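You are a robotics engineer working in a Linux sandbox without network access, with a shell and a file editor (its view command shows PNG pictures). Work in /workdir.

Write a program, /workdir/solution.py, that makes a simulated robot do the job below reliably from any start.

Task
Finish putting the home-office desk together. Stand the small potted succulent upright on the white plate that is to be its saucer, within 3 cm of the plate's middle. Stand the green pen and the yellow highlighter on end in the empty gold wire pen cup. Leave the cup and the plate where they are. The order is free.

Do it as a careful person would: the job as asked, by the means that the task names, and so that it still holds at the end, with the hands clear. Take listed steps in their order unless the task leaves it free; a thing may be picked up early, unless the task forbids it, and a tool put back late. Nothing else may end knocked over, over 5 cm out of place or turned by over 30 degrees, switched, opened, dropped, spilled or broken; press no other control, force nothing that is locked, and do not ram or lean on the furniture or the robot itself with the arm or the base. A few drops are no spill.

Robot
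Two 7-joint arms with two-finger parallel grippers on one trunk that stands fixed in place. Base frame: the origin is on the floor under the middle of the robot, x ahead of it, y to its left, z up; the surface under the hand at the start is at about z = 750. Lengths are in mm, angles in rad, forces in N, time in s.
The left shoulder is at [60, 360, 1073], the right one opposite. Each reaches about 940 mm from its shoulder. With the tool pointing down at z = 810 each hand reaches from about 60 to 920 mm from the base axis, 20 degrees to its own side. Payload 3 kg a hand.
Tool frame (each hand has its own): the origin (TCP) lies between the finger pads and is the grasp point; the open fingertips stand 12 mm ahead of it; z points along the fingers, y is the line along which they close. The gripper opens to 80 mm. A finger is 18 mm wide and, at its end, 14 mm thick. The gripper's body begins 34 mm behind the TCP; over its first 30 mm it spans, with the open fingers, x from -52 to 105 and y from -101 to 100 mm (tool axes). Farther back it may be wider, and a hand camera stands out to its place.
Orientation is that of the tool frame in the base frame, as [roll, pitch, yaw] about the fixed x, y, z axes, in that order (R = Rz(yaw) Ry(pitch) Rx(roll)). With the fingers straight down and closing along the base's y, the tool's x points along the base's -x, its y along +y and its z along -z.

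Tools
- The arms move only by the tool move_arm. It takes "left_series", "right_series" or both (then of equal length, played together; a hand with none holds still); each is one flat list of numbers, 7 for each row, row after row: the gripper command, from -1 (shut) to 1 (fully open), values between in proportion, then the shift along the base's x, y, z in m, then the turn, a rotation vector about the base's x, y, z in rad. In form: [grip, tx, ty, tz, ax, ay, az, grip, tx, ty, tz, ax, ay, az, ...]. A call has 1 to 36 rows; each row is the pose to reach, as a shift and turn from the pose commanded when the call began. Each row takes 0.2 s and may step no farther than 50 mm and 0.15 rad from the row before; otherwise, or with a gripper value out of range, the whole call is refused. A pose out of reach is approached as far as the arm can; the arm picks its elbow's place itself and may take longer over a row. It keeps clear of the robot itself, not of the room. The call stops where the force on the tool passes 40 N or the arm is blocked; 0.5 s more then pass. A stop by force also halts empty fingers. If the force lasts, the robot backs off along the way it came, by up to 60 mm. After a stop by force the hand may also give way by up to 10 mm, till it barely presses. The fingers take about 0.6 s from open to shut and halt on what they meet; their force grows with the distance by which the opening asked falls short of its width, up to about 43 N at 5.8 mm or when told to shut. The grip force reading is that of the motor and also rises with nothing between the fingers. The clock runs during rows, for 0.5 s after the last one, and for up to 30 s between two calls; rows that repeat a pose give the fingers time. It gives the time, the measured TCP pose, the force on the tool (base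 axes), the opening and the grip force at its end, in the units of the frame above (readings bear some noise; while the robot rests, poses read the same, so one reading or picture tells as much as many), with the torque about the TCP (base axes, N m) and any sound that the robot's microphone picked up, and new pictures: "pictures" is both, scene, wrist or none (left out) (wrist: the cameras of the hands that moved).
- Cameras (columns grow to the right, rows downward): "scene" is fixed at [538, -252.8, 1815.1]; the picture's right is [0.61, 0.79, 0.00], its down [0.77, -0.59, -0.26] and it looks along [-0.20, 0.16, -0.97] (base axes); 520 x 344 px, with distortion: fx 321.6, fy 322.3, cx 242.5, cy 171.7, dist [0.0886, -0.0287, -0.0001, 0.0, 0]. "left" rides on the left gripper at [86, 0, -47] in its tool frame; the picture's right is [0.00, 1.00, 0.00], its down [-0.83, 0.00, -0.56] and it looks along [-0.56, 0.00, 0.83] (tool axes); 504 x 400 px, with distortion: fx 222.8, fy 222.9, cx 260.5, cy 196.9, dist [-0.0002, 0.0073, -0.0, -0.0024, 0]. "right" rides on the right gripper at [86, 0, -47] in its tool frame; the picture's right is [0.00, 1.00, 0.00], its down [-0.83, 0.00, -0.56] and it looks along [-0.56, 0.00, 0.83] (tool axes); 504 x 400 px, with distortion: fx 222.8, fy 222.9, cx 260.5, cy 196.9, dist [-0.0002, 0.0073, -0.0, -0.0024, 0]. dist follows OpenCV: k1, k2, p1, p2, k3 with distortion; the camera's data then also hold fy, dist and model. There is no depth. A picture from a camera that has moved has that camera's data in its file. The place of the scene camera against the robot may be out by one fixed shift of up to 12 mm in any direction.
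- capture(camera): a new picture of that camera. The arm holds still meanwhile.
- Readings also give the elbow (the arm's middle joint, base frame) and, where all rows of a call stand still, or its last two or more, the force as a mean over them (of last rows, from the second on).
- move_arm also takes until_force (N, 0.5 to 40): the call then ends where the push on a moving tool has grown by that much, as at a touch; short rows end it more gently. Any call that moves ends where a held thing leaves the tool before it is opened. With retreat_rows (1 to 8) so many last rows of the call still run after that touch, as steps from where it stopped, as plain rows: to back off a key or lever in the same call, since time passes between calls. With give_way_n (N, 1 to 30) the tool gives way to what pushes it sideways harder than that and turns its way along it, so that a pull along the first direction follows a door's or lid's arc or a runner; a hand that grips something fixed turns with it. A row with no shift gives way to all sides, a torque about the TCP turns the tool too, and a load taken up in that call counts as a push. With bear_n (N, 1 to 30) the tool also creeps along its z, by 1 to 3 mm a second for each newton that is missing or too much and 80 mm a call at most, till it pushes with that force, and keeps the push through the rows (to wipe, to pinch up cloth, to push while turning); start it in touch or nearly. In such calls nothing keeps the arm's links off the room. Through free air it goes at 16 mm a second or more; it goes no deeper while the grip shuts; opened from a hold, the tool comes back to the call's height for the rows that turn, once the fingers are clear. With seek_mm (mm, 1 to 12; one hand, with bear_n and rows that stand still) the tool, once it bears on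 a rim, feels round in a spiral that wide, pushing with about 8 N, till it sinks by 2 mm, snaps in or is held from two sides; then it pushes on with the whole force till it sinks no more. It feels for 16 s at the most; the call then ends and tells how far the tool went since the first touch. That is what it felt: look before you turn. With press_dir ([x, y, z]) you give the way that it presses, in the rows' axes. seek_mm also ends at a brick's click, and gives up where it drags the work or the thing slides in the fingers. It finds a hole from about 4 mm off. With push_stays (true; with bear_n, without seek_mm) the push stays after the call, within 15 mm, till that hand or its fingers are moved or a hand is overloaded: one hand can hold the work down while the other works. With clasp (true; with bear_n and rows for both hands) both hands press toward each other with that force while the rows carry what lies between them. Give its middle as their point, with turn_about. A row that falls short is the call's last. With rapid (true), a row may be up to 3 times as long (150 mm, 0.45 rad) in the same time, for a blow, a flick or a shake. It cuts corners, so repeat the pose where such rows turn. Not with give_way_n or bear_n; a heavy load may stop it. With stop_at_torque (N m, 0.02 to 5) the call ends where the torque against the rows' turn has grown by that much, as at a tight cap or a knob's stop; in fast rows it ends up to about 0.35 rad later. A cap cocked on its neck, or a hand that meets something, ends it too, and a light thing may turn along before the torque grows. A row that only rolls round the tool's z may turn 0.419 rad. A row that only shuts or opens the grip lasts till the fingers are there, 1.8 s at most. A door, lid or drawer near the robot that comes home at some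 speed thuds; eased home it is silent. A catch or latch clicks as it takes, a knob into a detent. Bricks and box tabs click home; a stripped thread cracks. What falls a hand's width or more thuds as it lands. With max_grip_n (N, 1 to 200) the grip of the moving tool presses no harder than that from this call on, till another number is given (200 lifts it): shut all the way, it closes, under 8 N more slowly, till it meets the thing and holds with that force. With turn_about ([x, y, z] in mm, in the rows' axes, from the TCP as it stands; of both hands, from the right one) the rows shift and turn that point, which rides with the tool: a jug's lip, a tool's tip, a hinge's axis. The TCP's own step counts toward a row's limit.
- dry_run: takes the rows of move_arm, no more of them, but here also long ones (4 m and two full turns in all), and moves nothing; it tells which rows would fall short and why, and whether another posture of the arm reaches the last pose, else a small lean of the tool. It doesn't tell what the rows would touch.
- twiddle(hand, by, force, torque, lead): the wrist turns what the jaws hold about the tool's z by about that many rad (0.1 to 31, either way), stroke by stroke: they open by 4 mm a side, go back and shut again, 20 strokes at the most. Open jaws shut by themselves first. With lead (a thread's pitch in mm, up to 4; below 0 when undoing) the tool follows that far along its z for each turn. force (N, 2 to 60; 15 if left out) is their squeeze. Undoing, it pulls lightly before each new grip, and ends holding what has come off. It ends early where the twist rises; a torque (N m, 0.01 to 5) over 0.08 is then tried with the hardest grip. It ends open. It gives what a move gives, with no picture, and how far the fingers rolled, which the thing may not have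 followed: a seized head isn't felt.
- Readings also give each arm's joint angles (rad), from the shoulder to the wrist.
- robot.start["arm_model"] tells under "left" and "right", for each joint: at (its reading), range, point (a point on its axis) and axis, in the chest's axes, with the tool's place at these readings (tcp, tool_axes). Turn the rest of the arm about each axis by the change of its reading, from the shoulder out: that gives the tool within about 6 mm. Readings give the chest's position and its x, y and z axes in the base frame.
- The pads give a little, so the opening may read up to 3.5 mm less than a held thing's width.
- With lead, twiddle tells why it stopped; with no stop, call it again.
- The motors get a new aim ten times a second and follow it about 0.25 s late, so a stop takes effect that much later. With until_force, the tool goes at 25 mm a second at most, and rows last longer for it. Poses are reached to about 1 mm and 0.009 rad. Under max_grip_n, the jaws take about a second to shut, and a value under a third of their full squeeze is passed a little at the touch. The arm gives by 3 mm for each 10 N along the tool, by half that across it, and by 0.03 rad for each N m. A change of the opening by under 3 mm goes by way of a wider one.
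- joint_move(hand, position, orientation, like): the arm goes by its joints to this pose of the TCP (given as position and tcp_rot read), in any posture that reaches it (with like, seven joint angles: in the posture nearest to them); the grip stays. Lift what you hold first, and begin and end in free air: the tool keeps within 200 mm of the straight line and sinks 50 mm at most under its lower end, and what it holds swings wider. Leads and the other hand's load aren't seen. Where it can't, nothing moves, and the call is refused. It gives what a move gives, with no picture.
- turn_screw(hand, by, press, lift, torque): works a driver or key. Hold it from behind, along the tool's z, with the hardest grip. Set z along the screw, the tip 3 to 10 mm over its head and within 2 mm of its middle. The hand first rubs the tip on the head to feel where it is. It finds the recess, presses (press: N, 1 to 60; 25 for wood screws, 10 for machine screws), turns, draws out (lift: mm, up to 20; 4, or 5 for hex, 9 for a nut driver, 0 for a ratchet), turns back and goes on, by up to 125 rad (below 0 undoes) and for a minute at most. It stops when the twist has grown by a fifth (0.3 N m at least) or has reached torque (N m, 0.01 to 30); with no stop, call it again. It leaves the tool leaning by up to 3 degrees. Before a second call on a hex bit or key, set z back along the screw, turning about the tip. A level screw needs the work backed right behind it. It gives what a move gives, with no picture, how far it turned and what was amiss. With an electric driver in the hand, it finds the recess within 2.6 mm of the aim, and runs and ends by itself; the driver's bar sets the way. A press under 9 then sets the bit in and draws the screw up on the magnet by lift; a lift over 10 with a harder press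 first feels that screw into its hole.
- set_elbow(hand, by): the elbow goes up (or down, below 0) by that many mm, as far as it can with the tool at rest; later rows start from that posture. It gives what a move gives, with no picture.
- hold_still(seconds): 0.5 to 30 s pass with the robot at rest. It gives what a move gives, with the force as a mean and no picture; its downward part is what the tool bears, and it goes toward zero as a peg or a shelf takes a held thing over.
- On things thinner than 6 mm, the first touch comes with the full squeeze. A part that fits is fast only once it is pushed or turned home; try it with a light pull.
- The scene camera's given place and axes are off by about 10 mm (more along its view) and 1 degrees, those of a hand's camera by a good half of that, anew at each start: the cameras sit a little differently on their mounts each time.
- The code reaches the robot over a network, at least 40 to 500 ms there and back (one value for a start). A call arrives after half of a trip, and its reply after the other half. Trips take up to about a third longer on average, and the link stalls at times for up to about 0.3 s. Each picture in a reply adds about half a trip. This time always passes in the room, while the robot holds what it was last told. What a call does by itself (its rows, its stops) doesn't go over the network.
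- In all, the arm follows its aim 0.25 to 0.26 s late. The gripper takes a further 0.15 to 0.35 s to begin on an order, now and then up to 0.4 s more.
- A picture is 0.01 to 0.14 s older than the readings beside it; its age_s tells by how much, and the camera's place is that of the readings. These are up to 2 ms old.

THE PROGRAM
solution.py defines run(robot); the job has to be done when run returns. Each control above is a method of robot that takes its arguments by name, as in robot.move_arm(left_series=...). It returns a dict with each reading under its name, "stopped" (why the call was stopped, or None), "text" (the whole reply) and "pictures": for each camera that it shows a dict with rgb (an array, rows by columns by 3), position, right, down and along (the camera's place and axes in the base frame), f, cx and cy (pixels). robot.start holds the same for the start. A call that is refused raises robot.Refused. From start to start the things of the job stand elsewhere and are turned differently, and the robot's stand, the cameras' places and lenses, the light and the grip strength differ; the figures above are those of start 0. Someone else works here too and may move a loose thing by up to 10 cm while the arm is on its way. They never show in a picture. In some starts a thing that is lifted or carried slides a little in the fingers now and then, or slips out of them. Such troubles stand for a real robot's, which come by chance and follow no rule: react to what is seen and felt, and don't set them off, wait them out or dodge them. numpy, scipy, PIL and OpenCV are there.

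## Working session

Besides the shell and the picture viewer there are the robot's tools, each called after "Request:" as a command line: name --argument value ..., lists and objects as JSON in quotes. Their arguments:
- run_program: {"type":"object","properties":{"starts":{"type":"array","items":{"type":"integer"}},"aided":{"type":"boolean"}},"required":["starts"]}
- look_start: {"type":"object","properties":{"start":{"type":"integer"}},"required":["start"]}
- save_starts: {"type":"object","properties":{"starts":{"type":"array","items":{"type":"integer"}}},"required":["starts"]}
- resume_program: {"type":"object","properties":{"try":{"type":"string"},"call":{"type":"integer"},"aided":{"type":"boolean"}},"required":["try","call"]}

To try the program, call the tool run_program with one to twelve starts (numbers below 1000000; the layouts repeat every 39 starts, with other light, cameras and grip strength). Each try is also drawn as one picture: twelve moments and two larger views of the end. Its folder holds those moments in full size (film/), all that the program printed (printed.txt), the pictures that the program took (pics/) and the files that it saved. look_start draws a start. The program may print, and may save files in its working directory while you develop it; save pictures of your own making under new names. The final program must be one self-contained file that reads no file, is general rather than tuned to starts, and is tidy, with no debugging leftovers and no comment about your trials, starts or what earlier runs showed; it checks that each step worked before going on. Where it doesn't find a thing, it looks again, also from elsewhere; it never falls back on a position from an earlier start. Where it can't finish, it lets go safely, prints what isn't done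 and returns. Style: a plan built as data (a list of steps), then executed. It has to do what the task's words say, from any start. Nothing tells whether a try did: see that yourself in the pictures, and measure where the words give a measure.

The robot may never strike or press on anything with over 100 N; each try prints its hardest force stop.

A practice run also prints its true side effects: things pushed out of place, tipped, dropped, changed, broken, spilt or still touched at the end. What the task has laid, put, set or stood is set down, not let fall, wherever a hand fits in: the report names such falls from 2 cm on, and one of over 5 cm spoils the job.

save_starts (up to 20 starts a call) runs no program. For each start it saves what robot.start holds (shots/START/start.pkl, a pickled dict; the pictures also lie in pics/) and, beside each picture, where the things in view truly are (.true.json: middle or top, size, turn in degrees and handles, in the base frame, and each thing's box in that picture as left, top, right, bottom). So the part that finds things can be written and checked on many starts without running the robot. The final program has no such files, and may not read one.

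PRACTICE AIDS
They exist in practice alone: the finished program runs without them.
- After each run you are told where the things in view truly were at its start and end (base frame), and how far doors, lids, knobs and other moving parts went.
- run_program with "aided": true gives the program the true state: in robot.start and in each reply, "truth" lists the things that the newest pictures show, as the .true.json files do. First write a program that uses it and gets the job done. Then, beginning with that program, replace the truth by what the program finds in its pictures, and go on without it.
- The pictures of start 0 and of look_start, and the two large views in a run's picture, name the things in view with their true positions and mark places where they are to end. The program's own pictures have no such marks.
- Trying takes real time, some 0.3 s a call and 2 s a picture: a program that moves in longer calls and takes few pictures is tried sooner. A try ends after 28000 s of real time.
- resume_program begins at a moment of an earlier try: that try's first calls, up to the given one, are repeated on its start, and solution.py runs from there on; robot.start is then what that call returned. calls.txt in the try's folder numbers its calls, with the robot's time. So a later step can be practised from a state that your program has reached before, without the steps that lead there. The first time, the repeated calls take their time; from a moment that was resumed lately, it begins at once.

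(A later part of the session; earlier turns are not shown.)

View /tmp/m.png

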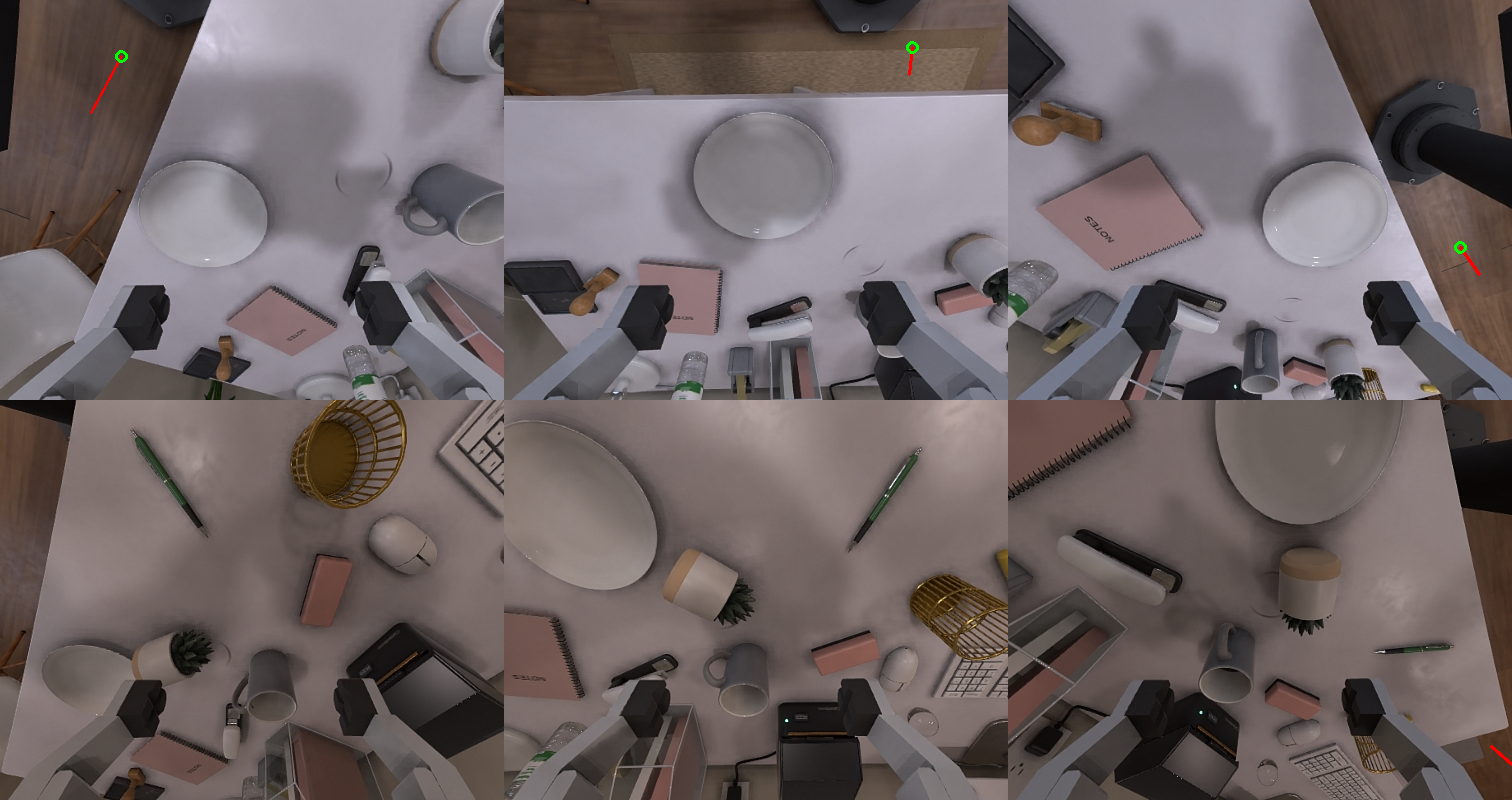

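```bash
cd /workdir && ls && wc -l src/*.py src_v3/*.py && cat src/c_find.py
```

```text
ba.pkl
ba.py
build.py
dev.py
devtail.py
exp0.py
exp1.py
exp2.py
exp3.py
kin0.py
lib0.py
mos.py
pics
pose5.py
pose6.py
rimtest.py
runs
shift.pkl
shots
show.py
solution.py
src
src_rim
src_v1
src_v2
src_v3
start0
sum.py
t0.py
t1.py
t10.py
t11.py
t12.py
t13.py
t14.py
t15.py
t16.py
t17.py
t18.py
t19.py
t2.py
t20.py
t21.py
t22.py
t23.py
t24.py
t25.py
t26.py
t27.py
t28.py
t29.py
t3.py
t30.py
t31.py
t32.py
t33.py
t34.py
t35.py
t4.py
t5.py
t6.py
t7.py
t8.py
t9.py
t_cal.py
    50 src/a_head.py
   128 src/b_view.py
   280 src/c_find.py
   116 src/d_arm.py
   279 src/e_hand.py
   301 src/f_steps.py
    62 src/g_plan.py
    50 src_v3/a_head.py
   128 src_v3/b_view.py
   216 src_v3/c_find.py
   116 src_v3/d_arm.py
   256 src_v3/e_hand.py
   253 src_v3/f_steps.py
    62 src_v3/g_plan.py
  2297 total


# ---------------------------------------------------------------- finding things

CUP_INSIDE = 38.0  # the radius within its rim
CUP_FLOOR = 3.0
PLATE_FLOOR = 6.0
POT_WALL, POT_MOUTH, ROSETTE = 39.0, 36.5, 31.0  # radii
POT_BAND, POT_RIM, HEART = (3, 17), 75.5, 85.0  # heights over the pot's foot; the heart is the rosette's middle
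MAP_STEP = 2.5
MAP = np.stack(np.meshgrid(np.arange(150, 850, MAP_STEP), np.arange(-650, 650, MAP_STEP), indexing="ij"), -1)


def patch(reach, step):
    """A square grid of offsets."""
    ticks = np.arange(-reach, reach + step / 2, step)
    return np.stack(np.meshgrid(ticks, ticks, indexing="ij"), -1)


def peaks(view, image, height, shapes, count=5):
    """The places on the desk where the image looks most like one of the shapes, each with that shape's index."""
    flat = view.read(image * view.inside, MAP, height)
    answers = np.array([cv2.filter2D(flat, -1, np.float32(shape)) for shape in shapes])
    best = answers.max(axis=0)
    tops = np.argwhere(best == cv2.dilate(best, np.ones((17, 17))))
    tops = tops[np.argsort(-best[tuple(tops.T)])[:count]]
    return [(MAP[i, j], answers[:, i, j].argmax()) for i, j in tops]


def contrast(inner, outer):
    """A shape that measures a region against its surroundings."""
    return inner / inner.sum() - (outer & ~inner) / (outer & ~inner).sum()


@dataclass(eq=False)
class Round:
    """A round thing, told by blots of colour and by the circles of its edges. Its place is x, y."""
    name: str
    radius: float
    height: float
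    blots: tuple  # each: image, limit of its values, radius, height
    circles: tuple  # each: image, radius, height, offsets from the radius, their weights
    sure: float  # the score from which it counts as found
    still_there: float  # the score that will do where it was last seen, since the hand may hide much of it
    widths: tuple = ()  # the range of the opening when it is held

    def score(self, view, xy):
        ways = unit(np.linspace(0, 2 * np.pi, 72, endpoint=False)).T
        total = 0
        for image, radius, height, taps, weights in self.circles:
            places = xy[..., None, None, :] + ways[:, None] * (radius + np.array(taps))[:, None]
            uv = view.project(lift(places, height))
            signal = np.tanh(sample(getattr(view, image), uv) @ weights)
            seen = sample(view.inside, uv).min(axis=-1)
            total = total + (signal * seen).mean(axis=-1) / np.maximum(seen.mean(axis=-1), 0.7)
        return total / len(self.circles)

    def outline(self, xy):
        return lift(xy + self.radius * unit(np.linspace(0, 2 * np.pi, 24)).T, self.height / 2)

    def fit(self, view, xy):
        places = xy + patch(16, 2).reshape(-1, 2)
        return climb(lambda p: self.score(view, p), places[self.score(view, places).argmax()], [1, 1])

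    def search(self, view):
        places = []
        for image, limit, radius, height in self.blots:
            distance = np.linalg.norm(patch(radius + 20, MAP_STEP), axis=-1)
            shape = contrast(distance < radius, distance < radius + 20)
            places += peaks(view, np.clip(getattr(view, image), -limit, limit), height, [shape])
        return [self.fit(view, xy) for xy, _ in places]


@dataclass(eq=False)
class Stick:
    """A pen, told by its bands of colour. Its place is x, y and the heading it lies in."""
    name: str
    length: float
    radius: float
    bands: tuple  # each: an image, and the stretches from the middle where that image is high
    sure: float  # the score from which it counts as found on the desk
    still_there: float
    sure_in_cup: float
    grips: tuple  # where it may be held, from its middle
    tilt: float  # the hand's least tilt at the grasp, which later keeps the palm over the cup's rim
    berth: tuple  # where its foot is to stand, from the cup's middle
    lean: float  # how far it leans toward the hand when it is let go

    @property
    def widths(self):
        return 2 * self.radius - 5, 2 * self.radius + 5

    @staticmethod
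    def within(stations, stretches):
        return np.any([(stations > a) & (stations < b) for a, b in stretches], axis=0)

    def score(self, view, middle, way, step=1.5, bands=None):
        """How well the picture shows it with this middle and direction (0..1)."""
        stations = np.arange(-self.length / 2 - 10, self.length / 2 + 10, step)
        across = np.array([-2.2, -1.4, -0.65, 0, 0.65, 1.4, 2.2])
        side = np.cross(way, middle - view.place)
        side *= self.radius / np.linalg.norm(side, axis=-1, keepdims=True)
        skin = np.array([(1, s, a, np.sqrt(max(1 - a * a, 0))) for s in stations for a in across])
        uv = view.project(skin @ np.stack([middle, way, side, np.cross(way, side)], axis=-2))
        seen = sample(view.inside, uv)
        total = 0
        for image, stretches in self.bands[:bands]:
            model = np.outer(self.within(stations, stretches), abs(across) < 1).ravel()
            values = sample(getattr(view, image), uv)
            values = (values - ((values * seen).sum(-1) / (seen.sum(-1) + 1))[..., None]) * seen
            total += (values * model).mean(-1) / model.std() / np.sqrt((values ** 2).mean(-1) + 0.05 ** 2)
        return total / len(self.bands[:bands])

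    def outline(self, pose):
        return lift(pose[:2] + np.outer(np.linspace(-0.5, 0.5, 24) * self.length, unit(pose[2])), self.radius)

    def fit(self, view, pose):
        def lying(p):
            return self.score(view, lift(p[:2], self.radius), np.append(unit(p[2] / 60), 0))
        best, score = climb(lying, pose * [1, 1, 60], [3, 3, 3])
        return best / [1, 1, 60], score

    def search(self, view):
        image, stretches = self.bands[0]
        headings = np.linspace(0, 2 * np.pi, 48, endpoint=False)
        offsets = patch(MAP_STEP * 32, MAP_STEP)
        shapes = []
        for heading in headings:
            along, aside = offsets @ unit(heading), abs(offsets @ unit(heading + np.pi / 2))
            shapes.append(contrast(self.within(along, stretches) & (aside < self.radius),
                                   (abs(along) < self.length / 2 + 8) & (aside < self.radius + 8)))
        found = []
        for xy, k in peaks(view, np.clip(getattr(view, image), 0, 0.6), self.radius, shapes, 4):
            coloured = (stretches[0][0] + stretches[-1][1]) * unit(headings[k])
            found += [self.fit(view, np.append(xy, headings[k])),
                      self.fit(view, np.append(xy + coloured, headings[k] + np.pi))]
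        return found


def standing(views, stick, cup):
    """The foot and the top of a stick that stands in the cup, and how well the views show it so."""
    def ends(p):
        foot, at_rim = lift(cup + p[..., :2], CUP_FLOOR), lift(cup + p[..., 2:], CUP.height)
        return foot, (at_rim - foot) / np.linalg.norm(at_rim - foot, axis=-1, keepdims=True)

    def score(p, sign, step):
        foot, way = ends(p)
        outside = np.maximum(np.linalg.norm(p.reshape(*p.shape[:-1], 2, 2), axis=-1) + stick.radius - 42, 0).sum(-1)
        return np.mean([stick.score(view, foot + way * stick.length / 2, sign * way, step, bands=1)
                        for view in views], axis=0) - outside / 50

    feet, rims = (grid[np.linalg.norm(grid, axis=-1) < 36] for grid in (patch(30, 12), patch(36, 6)))
    tries = np.array([np.append(foot, rim) for foot in feet for rim in rims])
    best, fit = max((climb(lambda p: score(p, sign, 2), tries[k], [4, 4, 3, 3]) for sign in (1, -1)
                     for k in np.argsort(-score(tries, sign, 9))[:2]), key=lambda found: found[1])
    foot, way = ends(best)
    return np.array([foot, foot + way * stick.length]), fit


def markings(view, frame, stick, ends):
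    """The changes of colour along a held stick, were its ends at these places in the tool's axes."""
    place, axes, _ = frame
    line = np.linspace(ends[..., 0, :], ends[..., 1, :], int(2 * stick.length), axis=-2)
    facing = np.cross([0, 1, 0], ends[..., 1, :] - ends[..., 0, :])[..., None, :]
    facing *= np.sign(facing @ axes.T @ (view.place - place))[..., None] * stick.radius / stick.length
    points = (line + facing)[..., None, :] + np.outer([-0.3, 0, 0.3], [0, stick.radius, 0])
    uv = view.project(points @ axes.T + place)
    colour = sample(view.leaf, uv).mean(axis=-1)
    seen = sample(view.inside, uv).min(axis=-1) > 0.99
    return gaussian_filter1d(np.diff(colour) * seen[..., 1:] * seen[..., :-1], 1.5)


def slid(view, frame, stick, ends, at_first):
    """Where a stick gripped with these ends and markings now is in the tool's axes, and how well that fits."""
    way = (ends[1] - ends[0]) / stick.length

    def moved(p):
        shift = p[..., :1] * way + p[..., 1:2] * np.cross(way, [0, 1, 0])
        turn = Rotation.from_rotvec(p[..., 2:] * [0, 0.01, 0]).as_matrix()
        return ends @ np.swapaxes(turn, -1, -2) + shift[..., None, :]

    def score(p):
        likeness = markings(view, frame, stick, moved(p)) @ at_first / (at_first @ at_first)
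        return likeness - np.linalg.norm(p / [200, 50, 400], axis=-1)

    tries = np.array(list(itertools.product(range(-15, 16), (-4, 0, 4), range(-48, 49, 4))), float)
    best, fit = climb(score, tries[score(tries).argmax()], [0.5, 1, 2])
    return moved(best), fit


def soft(x):
    """A step from 0 to 1 that is 5 wide."""
    return np.clip(x / 5 + 0.5, 0, 1)


def leaning(lean):
    """The direction that leans from the vertical toward this level vector, by its length."""
    return np.append(lean * np.sinc(np.linalg.norm(lean) / np.pi), np.cos(np.linalg.norm(lean)))


def plant_parts(eye, rays, heart, way):
    """How fully each ray from the eye meets the succulent's leaves, its pot's wall and the band round its foot."""
    start, rise = (eye - heart) @ way, rays @ way
    out, slant = eye - heart - start * way, np.sqrt(1.0001 - rise ** 2)
    near = -(rays @ out) / slant

    def drum(radius, bottom, top):
        """How fully the rays meet this piece of a cylinder round the pot's axis, and how fully they enter over it."""
        inside = radius ** 2 + near ** 2 - out @ out
        ends = [(HEART + start) * slant + rise * (near + side * np.sqrt(inside.clip(0))) for side in (-1, 1)]
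        between = soft(np.maximum(*ends) - bottom * slant) * soft(top * slant - np.minimum(*ends))
        return soft(inside / (2 * radius)) * between, soft(ends[0] - top * slant)

    pot, over_rim = drum(POT_MOUTH, POT_BAND[1], POT_RIM)
    band, over_band = drum(POT_WALL, *POT_BAND)
    rosette = soft(ROSETTE - np.linalg.norm(np.cross(rays, heart - eye), axis=1))
    return over_rim * np.maximum(rosette, pot), (1 - over_rim) * pot * over_band, band * (1 - over_band)


def plant_score(views, near, step):
    """A function of the succulent's heart, near this place, and its lean in degrees: how well the views show it so."""
    points, shots = lift(near[:2] + patch(130, step).reshape(-1, 2), near[2] - DESK), []
    for view in views:
        seen, dark, foliage, yellow = (sample(image, view.project(points))
                                       for image in (view.inside, view.dark, view.foliage, view.yellow))
        leafy = soft(12 * (dark - 0.7)) * (0.7 + 0.3 * soft(50 * (foliage - 0.06)))
        tan = soft(40 * (yellow - 0.09)) * (1 - leafy)
        rays = (points - view.place) / np.linalg.norm(points - view.place, axis=1)[:, None]
        shots.append((view.place, rays, seen * [2 * leafy - 1, -leafy - tan, 3 * tan - 1] * step ** 2 / 4000))
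    return lambda p: np.mean([np.sum(plant_parts(eye, rays, p[:3], leaning(np.radians(p[3:]))) * worth)
                              for eye, rays, worth in shots])


def plant_pose(views):
    """The succulent's heart and lean, whether it stands or lies, and how well the views show it so."""
    def best_lean(heart, step, spacing):
        score = plant_score(views, heart, step)
        tries = [np.append(heart, lean) for lean in patch(120, spacing).reshape(-1, 2) if np.linalg.norm(lean) < 125]
        return max(((p, score(p)) for p in tries), key=lambda found: found[1])

    distance = np.linalg.norm(patch(55, MAP_STEP), axis=-1)
    hearts = [lift(xy, height) for height in (42, 90) for view in views for image, limit, *_ in SUCCULENT.blots
              for xy, _ in peaks(view, np.clip(getattr(view, image), -limit, limit), height,
                                 [contrast(distance < 30, distance < 55)], 1)]
    found = []
    for pose, _ in sorted((best_lean(heart, 8, 30) for heart in hearts), key=lambda found: -found[1])[:3]:
        pose, _ = climb(plant_score(views, pose[:3], 5), pose, [8] * 5)
        found.append(climb(plant_score(views, pose[:3], 3), best_lean(pose[:3], 5, 10)[0], [4] * 5))
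    pose, fit = max(found, key=lambda found: found[1])
    return pose[:3], np.radians(pose[3:]), fit


def spot(view, thing):
    """Where the thing lies in this view and how well it shows; None unless it shows well and nearly whole."""
    place, score = max(thing.search(view), key=lambda found: found[1])
    whole = sample(view.inside, view.project(thing.outline(place))).mean() > 0.7
    return (place, score) if whole and score > thing.sure else None


SUCCULENT = Round("succulent", radius=42, height=120,
                  blots=(("dark", 2, 38, 90), ("foliage", 0.15, 38, 90)),
                  circles=(("light", 36, 74, (-1.5, 1.5), (-1.5, 1.5)), ("light", 36, 88, (-14, 14), (-1, 1)),
                           ("foliage", 36, 88, (-26, -14, 16), (5, 5, -10))),
                  sure=0.56, still_there=0.34, widths=(60, 76))
PLATE = Round("plate", radius=99, height=20,
              blots=(("leaf", 0.025, 99, 19),),
              circles=(("leaf", 99, 19, (-14, -8, 8, 14), (20, 20, -20, -20)), ("light", 99, 19, (-2, 2), (6, -6))),
              sure=0.42, still_there=0.29)
CUP = Round("pen cup", radius=43, height=103,
            blots=(("yellow", 0.9, 37, 3),),
            circles=(("yellow", 41.5, 101.5, (-4, 0, 4), (-2, 4, -2)), ("yellow", 37, 3, (-5, 7), (3, -3))),
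            sure=0.33, still_there=0.23)
PEN = Stick("green pen", length=142, radius=4.8,
            bands=(("emerald", ((-61, -14), (-11, 20.5))), ("dark", ((-61, 58),))),
            sure=0.6, still_there=0.5, sure_in_cup=0.18, grips=(-51, 47), tilt=0.3, berth=(0, 0), lean=0.09)
HIGHLIGHTER = Stick("yellow highlighter", length=122, radius=8.3,
                    bands=tuple((image, ((-52, 16.5), (20.5, 61))) for image in ("lemon", "yellow")),
                    sure=0.72, still_there=0.67, sure_in_cup=0.46, grips=(-50, 50), tilt=0.5, berth=(20, 0), lean=0.04)
STICKS = (HIGHLIGHTER, PEN)
THINGS = (SUCCULENT, PLATE, CUP, *STICKS)
```

```bash
cd /workdir && cat src/e_hand.py
```

```text
# ---------------------------------------------------------------- the hands and the desk

class Trouble(Exception):
    """A step did not go as planned; it may be tried again."""


class Stuck(Trouble):
    """A step cannot go on as things lie, so that trying it again at once is of little use."""


class Hand:
    """One arm with its gripper and its camera."""

    def __init__(self, robot, side):
        self.robot, self.side, self.arm = robot, side, Arm(robot.start, side)
        self.reading = dict(robot.start)
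        self.camera_error = np.zeros(4)
        self.heading = np.pi
        self.opening = OPEN
        self.resting_joints = None
        self.picked_at = None
        self.held = None

    def read(self, name):
        return np.array(self.reading[f"{self.side}_{name}"], float)

    @property
    def frame(self):
        """The tool's place, its axes and the opening."""
        return self.read("position"), Rotation.from_euler("xyz", self.read("tcp_rot")).as_matrix(), self.read("width")

    @property
    def pose(self):
        place, axes, _ = self.frame
        heading = self.heading + wrap(np.arctan2(axes[0, 1], -axes[1, 1]) - self.heading)
        return np.append(place, [heading, np.arctan2(axes[:2, 2] @ unit(heading), -axes[2, 2])])

    def own(self, pose):
        """A pose given for the left hand, mirrored for the right."""
        x, y, z, heading, tilt = pose
        return np.array(pose if self.side == "left" else (x, -y, z, 2 * np.pi - heading, tilt), float)

    def play(self, poses, **options):
        """Runs through the poses; gives the reason of a stop, or None."""
        for done in range(0, len(poses), 36):
            place, axes, _ = self.frame
            part = poses[done:done + 36]
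            rows = [[self.opening / 40 - 1, *(pose[:3] - place) / 1000,
                     *Rotation.from_matrix(tool_axes(pose) @ axes.T).as_rotvec()] for pose in part]
            self.reading.update(self.robot.move_arm(**{f"{self.side}_series": np.ravel(rows).tolist()},
                                                    pictures="none", **options))
            self.heading = min(part, key=lambda pose: np.linalg.norm(
                np.append(pose[:3] - self.pose[:3], 100 * wrap(pose[3] - self.pose[3]))))[3]
            if self.reading["stopped"]:
                return self.reading["stopped"]
            if np.any(abs(self.pose - part[-1]) > [12, 12, 12, 0.08, 0.08]):
                return "the arm fell short"
        return None

    def move(self, *goals, step=35.0, **options):
        stopped = self.play(route(self.pose, goals, step) + [goals[-1]], **options)
        if stopped:
            raise Trouble(f"{self.side} hand: {stopped}")

    def feel(self, goal, force, step=3.0):
        """Moves slowly until the goal is reached or something is touched; tells whether it was."""
        return self.play(route(self.pose, [goal], step), until_force=force) is not None

    def grip(self, opening, **options):
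        self.opening = opening
        self.play([self.pose] * 6, **options)

    def picture(self):
        return self.robot.capture(camera=self.side)["pictures"][self.side]

    def view(self, picture, frame):
        view = View(picture, self.camera_error)
        view.hide_hand(*frame)
        return view

    def look(self):
        return self.view(self.picture(), self.frame)

    def way_up(self):
        """The poses that take the hand clear of everything on the desk, and then point its fingers down."""
        high = at_height(self.pose, max(self.pose[2], TRAVEL))
        return [high, np.append(high[:4], -0.15)] if high[4] < -0.3 else [high]

    def travel(self, *goals):
        self.move(*self.way_up(), *goals)

    def park(self):
        """Goes out of the way, and unwinds the arm if it has come back in another posture."""
        park = self.own(PARK)
        if np.linalg.norm(self.pose - park) > 10:
            self.travel(park)
        if self.resting_joints is None:
            self.resting_joints = self.read("joint angles")
        if abs(self.read("joint angles") - self.resting_joints).max() > 0.6:
            self.reading.update(self.robot.joint_move(
                hand=self.side, position=park[:3].tolist(), like=self.resting_joints.tolist(),
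                orientation=Rotation.from_matrix(tool_axes(park)).as_euler("xyz").tolist()))
            self.heading = park[3]

    def take(self, thing, force):
        """Shuts the fingers on the thing, and notes where it came from."""
        self.picked_at, self.held = self.pose, thing
        self.grip(0, max_grip_n=force)
        self.check_hold()

    def holds(self):
        return self.held is not None and self.held.widths[0] < self.read("width") < self.held.widths[1]

    def check_hold(self):
        if not self.holds():
            raise Trouble(f"the {self.held.name} is not in the fingers")

    def release(self, opening):
        self.held = None
        self.grip(opening)
        self.play(route(self.pose, [raised(self.pose, 50)], 8))

    def let_go(self):
        """Puts what it holds back where it was picked up, and opens."""
        if self.holds():
            way_back = [raised(self.picked_at, 37)]
            if self.pose[2] > self.picked_at[2] + 60:
                way_back[:0] = [*self.way_up(), at_height(self.picked_at, TRAVEL)]
            if not self.play(route(self.pose, way_back, 20)):
                self.feel(self.picked_at, 2.5)
        if self.held:
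            self.release(min(self.held.widths[1] + 12, OPEN))


class Workplace:
    """The two hands, and what their cameras have shown: the places of lying and of standing things."""

    def __init__(self, robot):
        self.robot = robot
        self.hands = [Hand(robot, side) for side in ("left", "right")]
        self.places = {}
        self.in_cup = {}
        self.askew = None  # the succulent's heart and lean, unless it stands on flat ground
        self.handled = set()

    def calibrate(self):
        """Finds how each hand's camera sits on its mount."""
        for hand in self.hands:
            shots = [(self.robot.start["pictures"][hand.side], *hand.frame)]
            for pose in VIEWPOINTS[1::-1] + VIEWPOINTS[2:]:
                hand.travel(hand.own(pose))
                shots.append((hand.picture(), *hand.frame))
                if len(shots) >= 3:
                    hand.camera_error, fit = camera_error(shots)
                    if fit > 0.55:
                        break
            hand.park()

    def survey(self):
        """Looks over the desk anew, from more and more sides until all the things are found."""
        found, self.places, self.in_cup, self.askew = {}, {}, {}, None
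        for pose in VIEWPOINTS:
            for hand in self.hands:
                hand.opening = OPEN
                hand.travel(hand.own(pose))
                view = hand.look()
                hand.park()
                for thing in THINGS:
                    seen = None if thing in self.in_cup else spot(view, thing)
                    if seen and seen[1] > found.get(thing, (None, 0))[1]:
                        found[thing], self.places[thing] = seen, seen[0]
            doubtful = [stick for stick in STICKS if stick not in self.in_cup
                        and (stick in self.handled or stick not in self.places)]
            if CUP in self.places and doubtful:
                self.look_into_cup(doubtful)
            if PLATE in self.places and (SUCCULENT in self.handled or SUCCULENT not in self.places):
                self.look_round_plant()
            if all(map(self.knows, THINGS)):
                return

    def knows(self, thing):
        return thing in self.places or thing in self.in_cup

    def look_into_cup(self, sticks):
        """Finds which of the sticks stand in the cup; their ends are kept relative to its middle."""
        hand, views = self.hands[0], []
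        for offset in ((20, 85), (-20, 0), (20, -85)):
            hand.travel(np.array([*self.places[CUP] + offset, TRAVEL, np.pi, 0.1]))
            views.append(hand.look())
        hand.park()
        cup = self.places[CUP] = np.mean([CUP.fit(view, self.places[CUP])[0] for view in views], axis=0)
        for stick in sticks:
            ends, fit = standing(views, stick, cup)
            if fit > stick.sure_in_cup:
                self.in_cup[stick] = ends - np.append(cup, 0)
                self.places.pop(stick, None)

    def look_round_plant(self):
        """Finds whether the succulent stands on flat ground, leans on the plate's rim or lies."""
        middle = self.places.get(SUCCULENT, self.places[PLATE])
        hand, views = self.hands[int(middle[1] < 0)], []
        for x, y, turn in ((10, 150, -1.0), (-60, 0, 0), (10, -150, 1.0)):
            hand.travel(np.array([*middle + (x, y), TRAVEL, np.pi + turn, 0.1]))
            views.append(hand.look())
        hand.park()
        heart, lean, fit = plant_pose(views)
        if fit > 0.4:
            self.places[SUCCULENT] = heart[:2]
            if heart[2] < DESK + 68 or 30 < self.off_centre() < 135:
                self.askew = heart, lean
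            else:
                self.askew = None
                self.handled.discard(SUCCULENT)

    def off_centre(self):
        return np.linalg.norm(self.places[SUCCULENT] - self.places[PLATE])

    def refind(self, hand, thing, hidden=None):
        """Looks for the thing from where the hand is; gives how far it lies from where it was last seen."""
        view, last = hand.look(), self.places[thing]
        if hidden is not None:
            view.hide(hidden)
        place, score = thing.fit(view, last)
        if score < thing.sure:
            place, score = spot(view, thing) or (place, score)
        if score < thing.still_there:
            return np.inf
        self.places[thing] = place
        return np.linalg.norm(thing.outline(place) - thing.outline(last), axis=1).max()

    def obstacles(self, hand, but):
        """What the hand has to keep clear of: the things but those given, the shoulders and the other arm."""
        found = [rod(*ends + np.append(self.places[CUP], 0), stick.radius) for stick, ends in self.in_cup.items()]
        for thing, place in self.places.items():
            if thing in but:
                continue
            if isinstance(thing, Stick):
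                found.append(rod(*thing.outline(place)[[0, -1]], thing.radius))
            else:
                found.append(tube(place, CUP_INSIDE if thing is CUP else 0, thing.radius, thing.height))
        for other in self.hands:
            found.append(tube(other.arm.pivots[0, :2], 0, 100, 400))
            if other is not hand:
                place, _, pivots, _ = other.arm.forward(other.read("joint angles"))
                found += [rod(pivots[3], pivots[4], 90), rod(pivots[4], place, 120)]
        return found

    def room(self, poses, width, obstacles, load=None):
        """The cost of taking a hand and its load through the poses. The desk behind the cup counts as crowded."""
        body = swept(poses, HAND_BODY)
        cost = crowding(body, obstacles + [lambda points: points[..., 2] - DESK])
        rest = swept(poses, finger_points(width) if load is None else np.vstack([finger_points(width), load]))
        cost += crowding(rest, obstacles)
        if CUP in self.places:
            x, _, z = np.hstack([body, rest]).reshape(-1, 3).T
            behind = x - self.places[CUP][0]
            cost += max(np.minimum(behind - 70, DESK + 105 - z).max(), 0, behind.max() - 180) / 10
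        return cost

    def rehearse(self, hand, joints, poses, width, obstacles, load=None):
        """The cost of a route for the whole arm, and the joint angles at its end."""
        cost = self.room(poses, width, obstacles, load)
        followed = hand.arm.follow(joints, poses) if cost < np.inf else None
        if followed is None:
            return np.inf, None
        track, pivots = followed
        links = np.hstack([np.linspace(pivots[:, 3], pivots[:, 4], 5, axis=1), swept(poses, WRIST)])
        cost += crowding(links, obstacles + [lambda points: points[..., 2] - DESK], 65)
        return cost + hand.arm.strain(track), track[-1]


def cheapest(options, what):
    """The best of the options, each of which begins with its cost."""
    best = min(options, key=cost_of, default=(np.inf,))
    if best[0] == np.inf:
        raise Stuck(f"no clear way to {what}")
    return best[1:]
```

```bash
cd /workdir && cat src/f_steps.py
```

```text
# ---------------------------------------------------------------- the succulent

PLANT_GRIP = 90.0  # the height of the grasp over the pot's foot
POT_LIFT = 37.0  # enough to clear the plate's rim
POT = np.array([(*42 * unit(a), z) for a in np.linspace(0, 2 * np.pi, 24) for z in (-PLANT_GRIP, 10)])


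def plant_grasp(work, heading, tilt):
    """The pose that holds the rosette at its base; the pot itself is as wide as the fingers open."""
    base = PLATE_FLOOR if work.off_centre() < PLATE.radius else 0
    return np.append(lift(work.places[SUCCULENT], base + PLANT_GRIP + 8 * tilt), [heading, tilt])


def plant_view(grasp):
    """The pose from which the camera looks down on the succulent."""
    return np.append(grasp[:3] + np.append(-30 * unit(grasp[3]), 120), [grasp[3], 0])


def carry_options(work, hand, joints, start):
    """Low routes from the start to over the plate: straight, or round what stands between."""
    end = np.append(work.places[PLATE], start[2:])
    aside = np.append(np.cross((end - start)[:3], UP), [0, 0])
    obstacles = work.obstacles(hand, but=(SUCCULENT, PLATE))
    pot = POT @ tool_axes(start)
    for bend in (0, 0.2, -0.2, 0.4, -0.4):
        goals = [(start + end) / 2 + bend * aside, end] if bend else [end]
        yield work.rehearse(hand, joints, route(start, goals), OPEN, obstacles, pot)[0] + 4 * abs(bend), goals


def plant_options(work):
    """Ways to take the succulent and carry it to the plate: cost, hand and grasp."""
    for hand, turn, tilt in itertools.product(work.hands, np.radians(np.arange(-90, 91, 30)), (0, 0.25)):
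        grasp = plant_grasp(work, np.pi + turn, tilt)
        over = plant_view(grasp)
        goals = [at_height(hand.pose, TRAVEL), at_height(over, TRAVEL), over, raised(grasp, 55), grasp]
        obstacles = work.obstacles(hand, but=(SUCCULENT,))
        cost, joints = work.rehearse(hand, hand.read("joint angles"), route(hand.pose, goals), OPEN, obstacles)
        if cost < np.inf:
            cost += min(map(cost_of, carry_options(work, hand, joints, raised(grasp, POT_LIFT))))
            yield cost + abs(turn) + 8 * tilt, hand, grasp


def pick_plant(work):
    hand, grasp = cheapest(plant_options(work), "reach the succulent")
    hand.opening = OPEN
    hand.travel(at_height(plant_view(grasp), TRAVEL), plant_view(grasp))
    if work.refind(hand, SUCCULENT) > 20:
        raise Trouble("the succulent is not where it was")
    grasp = plant_grasp(work, *grasp[3:])
    hand.move(raised(grasp, 55))
    if work.refind(hand, SUCCULENT) > 8:
        raise Trouble("the succulent has been moved")
    grasp = (grasp + plant_grasp(work, *grasp[3:])) / 2
    hand.feel(grasp, 3, step=4)
    if hand.pose[2] > grasp[2] + 6 or work.refind(hand, SUCCULENT) > 10:
        raise Trouble("the fingers did not get round the succulent")
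    hand.take(SUCCULENT, 22)
    return hand


def set_down(work, hand):
    hand.feel(np.append(lift(work.places[PLATE], PLANT_GRIP - 2), hand.pose[3:]), 2, step=2)
    hand.release(OPEN)


def carry_plant(work):
    hand = pick_plant(work)
    start = at_height(hand.pose, DESK + PLANT_GRIP + POT_LIFT)
    hand.move(start, step=10)
    for _ in range(4):
        hand.check_hold()
        goals, = cheapest(carry_options(work, hand, hand.read("joint angles"), at_height(hand.pose, start[2])),
                          "carry the succulent to the plate")
        hand.move(*goals, step=16)
        shift = work.refind(hand, PLATE, hidden=hand.pose[:3] + POT)
        if shift == np.inf:
            break
        if shift < 8:
            set_down(work, hand)
            return
    raise Trouble("the plate is not where it was")


def turned_upright(grasp, heading, tilt):
    """The poses that lift a leaning or lying succulent off its support and turn it upright."""
    return [raised(grasp, 10 + 16 * (grasp[4] - tilt)),
            np.append(lift(grasp[:2], PLANT_GRIP + POT_LIFT), [heading, tilt])]


def righting_options(work):
    """Ways to take a leaning or lying succulent: cost, hand, grasp, and the heading and tilt that put it upright."""
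    heart, lean = work.askew
    for hand, tilt, turn in itertools.product(work.hands, (0, -0.6, -0.75, -0.9, -1.05), (0, -1, 1)):
        for heading in headings_like(np.arctan2(-lean[1], -lean[0])):
            grasp = np.append(heart + (6 - 2 * tilt) * leaning(lean), [heading, np.linalg.norm(lean) + tilt])
            goals = [at_height(hand.pose, TRAVEL), at_height(grasp, TRAVEL), grasp,
                     *turned_upright(grasp, heading + turn, tilt)]
            obstacles = work.obstacles(hand, but=(SUCCULENT,))
            cost, joints = work.rehearse(hand, hand.read("joint angles"), route(hand.pose, goals), OPEN, obstacles)
            if cost < np.inf:
                cost += min(map(cost_of, carry_options(work, hand, joints, goals[-1])))
                yield cost + 2 * abs(turn) - 4 * tilt, hand, grasp, heading + turn, tilt


def right_plant(work):
    """Takes the succulent as it leans or lies, turns it upright and stands it on the plate."""
    hand, grasp, heading, tilt = cheapest(righting_options(work), "take the fallen succulent")
    heart, lean = work.askew
    hand.opening = OPEN
    hand.travel(at_height(grasp, TRAVEL), raised(grasp, 90))
    score = plant_score([hand.look()], heart, 3)
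    xy, fit = climb(lambda xy: score(np.r_[xy, heart[2], np.degrees(lean)]), heart[:2], [4, 4])
    if fit < 0.3 or np.linalg.norm(xy - heart[:2]) > 12:
        raise Trouble("the succulent is not where it was")
    grasp[:2] += (xy - heart[:2]) / 2
    hand.move(raised(grasp, 50), step=10)
    hand.feel(grasp, 3, step=4)
    if hand.pose[2] > grasp[2] + 8:
        raise Trouble("the fingers did not get round the succulent")
    hand.take(SUCCULENT, 35)
    hand.move(*turned_upright(grasp, heading, tilt), step=8)
    goals, = cheapest(carry_options(work, hand, hand.read("joint angles"), hand.pose), "carry the succulent")
    hand.move(*goals, step=16)
    set_down(work, hand)


def place_plant(work):
    work.handled.add(SUCCULENT)
    (right_plant if work.askew else carry_plant)(work)


def plant_placed(work):
    return work.knows(SUCCULENT) and work.knows(PLATE) and not work.askew and work.off_centre() < 18


# ---------------------------------------------------------------- the pens

ENTRY = 150.0  # how far over its standing pose a stick begins to go straight down
RELEASE = 10.0  # how much wider than a stick the fingers open at the cup


def stick_grasp(stick, place, grip, near_heading, tilt):
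    """The pose that holds a lying stick near one end, with the camera over the other end."""
    heading = near_heading + wrap(place[2] + (np.pi if grip > 0 else 0) - near_heading)
    height = 12 * np.cos(tilt) + 9 * abs(np.sin(tilt)) + 1.0
    return np.append(lift(place[:2] + grip * unit(place[2]), height), [heading, tilt])


def ends_in_hand(stick, place, pose):
    """The ends of a lying stick in the axes of the tool at this pose, once the fingers have centred it."""
    return (stick.outline(place)[[0, -1]] - pose[:3]) @ tool_axes(pose) * [1, 0, 1]


def free_end(ends):
    return max(ends, key=np.linalg.norm)


def standing_pose(stick, ends, xy, heading):
    """The pose that stands a held stick on the cup's floor, leaning a little toward the hand."""
    way = free_end(ends) - ends.mean(axis=0)
    pose = np.array([0, 0, 0, heading, np.arctan2(way[2], way[0]) - np.pi / 2 - stick.lean])
    pose[:3] = lift(xy, CUP_FLOOR) - tool_axes(pose) @ free_end(ends)
    return pose


def cup_view(work, hand, heading):
    """The pose from which the camera looks past a held stick into the cup."""
    aside = 70 * unit(heading + np.pi / 2)
    if aside @ (hand.arm.pivots[0, :2] - work.places[CUP]) < 0:
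        aside = -aside
    return np.array([*work.places[CUP] + aside, TRAVEL, heading, -0.15])


def standing_options(work, hand, joints, start, stick, ends):
    """Ways from the start into the cup: from each side, the best spot on or just over its floor."""
    obstacles = work.obstacles(hand, but=(stick,))
    axis = np.linspace(*ends, 14)
    width = 2 * stick.radius + RELEASE
    offsets = [offset for offset in patch(24, 6).reshape(-1, 2) if np.linalg.norm(offset) < 27]
    for heading in np.radians(np.arange(60, 271, 30)):
        spots = []
        for offset in offsets:
            pose = standing_pose(stick, ends, work.places[CUP] + offset, heading)
            descent = swept([raised(pose, z) for z in (0, 20, 45)], axis)
            miss = offset - stick.berth  # a stick that leans along the wall, not toward it, slides round the rim
            cost = np.linalg.norm(miss) / 4 + abs(miss @ unit(heading + np.pi / 2)) / 4
            cost += crowding(descent, obstacles, stick.radius)
            spots += [(cost + 0.55 * gap, raised(pose, gap)) for gap in (0, 4, 8, 14)]
        best = np.inf, None
        for cost, pose in sorted(spots, key=cost_of):
            if cost < best[0]:
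                best = min(best, (cost + work.room([pose], width, obstacles), pose), key=cost_of)
        cost, pose = best
        if cost < np.inf:
            poses = route(start, [cup_view(work, hand, heading), raised(pose, ENTRY), pose])
            yield cost + work.rehearse(hand, joints, poses, width, obstacles)[0], pose


def stick_options(work, stick):
    """Ways to take a lying stick: cost, hand, its joint angles once lifted, the place of the grip and the grasp."""
    place = work.places[stick]
    for hand, grip in itertools.product(work.hands, stick.grips):
        obstacles = work.obstacles(hand, but=(stick,))
        for heading in headings_like(stick_grasp(stick, place, grip, np.pi, 0)[3]):
            for tilt in np.arange(stick.tilt, 0.81, 0.15):
                grasp = stick_grasp(stick, place, grip, heading, tilt)
                high = at_height(grasp, TRAVEL)
                poses = route(hand.pose, [at_height(hand.pose, TRAVEL), high, grasp, high])
                cost, joints = work.rehearse(hand, hand.read("joint angles"), poses, 2 * stick.radius + 26, obstacles)
                if cost < np.inf:
                    yield cost + 16 * (tilt - stick.tilt), hand, joints, grip, grasp


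def plan_stick(work, stick):
    """The hand, place of the grip, heading and tilt that suit both the grasp and the way into the cup."""
    options = []
    for cost, hand, joints, grip, grasp in sorted(stick_options(work, stick), key=cost_of):
        if len(options) < 3 or min(map(cost_of, options)) == np.inf:
            ends = ends_in_hand(stick, work.places[stick], grasp)
            onward = standing_options(work, hand, joints, at_height(grasp, TRAVEL), stick, ends)
            options.append((cost + min(map(cost_of, onward), default=np.inf), hand, grip, *grasp[3:]))
    return cheapest(options, f"take the {stick.name} to the cup")


def pick_stick(work, stick):
    """Grasps the stick, looking again on the way down; gives the hand and the stick's ends in its axes."""
    hand, grip, heading, tilt = plan_stick(work, stick)

    def grasp():
        return stick_grasp(stick, work.places[stick], grip, heading, tilt)

    hand.opening = 2 * stick.radius + 26
    hand.travel(at_height(grasp(), TRAVEL), raised(grasp(), 130))
    for height in (70, 22):
        if work.refind(hand, stick) > 20:
            raise Trouble(f"the {stick.name} is not where it was")
        hand.move(raised(grasp(), height), step=5, until_force=5)
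    if work.refind(hand, stick) > 10:
        raise Trouble(f"the {stick.name} has been moved")
    hand.feel(grasp(), 4)
    if hand.pose[2] > grasp()[2] + 2.5 or work.refind(hand, stick) > 10:
        raise Trouble(f"the fingers did not get round the {stick.name}")
    hand.take(stick, 30)
    return hand, ends_in_hand(stick, work.places[stick], hand.pose)


def bring_over_cup(work, hand, stick, ends):
    """Takes the held stick over the cup; gives the pose that stands it there, or None if the cup has moved."""
    hand.travel()
    hand.check_hold()
    pose, = cheapest(standing_options(work, hand, hand.read("joint angles"), hand.pose, stick, ends), "reach the cup")
    hand.move(cup_view(work, hand, pose[3]))
    cup = work.places[CUP]
    shift = work.refind(hand, CUP)
    if shift == np.inf:
        raise Trouble("the cup is not where it was")
    if shift > 10:
        return None
    pose[:2] += (work.places[CUP] - cup) / 2
    hand.move(raised(pose, ENTRY))
    hand.check_hold()
    return pose


def lower_stick(hand, pose, ends):
    hand.feel(pose, 2, step=4)
    hand.check_hold()
    if swept([hand.pose], free_end(ends))[0, 2] > DESK + CUP_FLOOR + 17:
        raise Trouble(f"the {hand.held.name} met something on its way into the cup")


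def cup_is_round(work, hand):
    """Whether the camera, close by the cup's wall, shows the cup round the lowered stick."""
    place, score = CUP.fit(hand.look(), work.places[CUP])
    return score > CUP.still_there and np.linalg.norm(place - work.places[CUP]) < 18


def stand_stick(work, stick):
    hand, gripped = pick_stick(work, stick)
    work.handled.add(stick)
    at_first = markings(hand.look(), hand.frame, stick, gripped)
    hand.move(raised(hand.pose, 40), step=12)
    hand.check_hold()
    ends, lowered_before = gripped, False
    for _ in range(6):
        pose = bring_over_cup(work, hand, stick, ends)
        if pose is None:
            lowered_before = False
            continue
        seen, fit = slid(hand.look(), hand.frame, stick, gripped, at_first)
        if fit > 0.5 and abs(seen - ends).max() > 5:
            ends = seen
            continue
        lower_stick(hand, pose, ends)
        if lowered_before or cup_is_round(work, hand):
            hand.release(2 * stick.radius + RELEASE)
            return
        lowered_before = True  # the cup counts as in place if it shows there once more from above
    raise Trouble(f"the {stick.name} did not go into the cup")
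```

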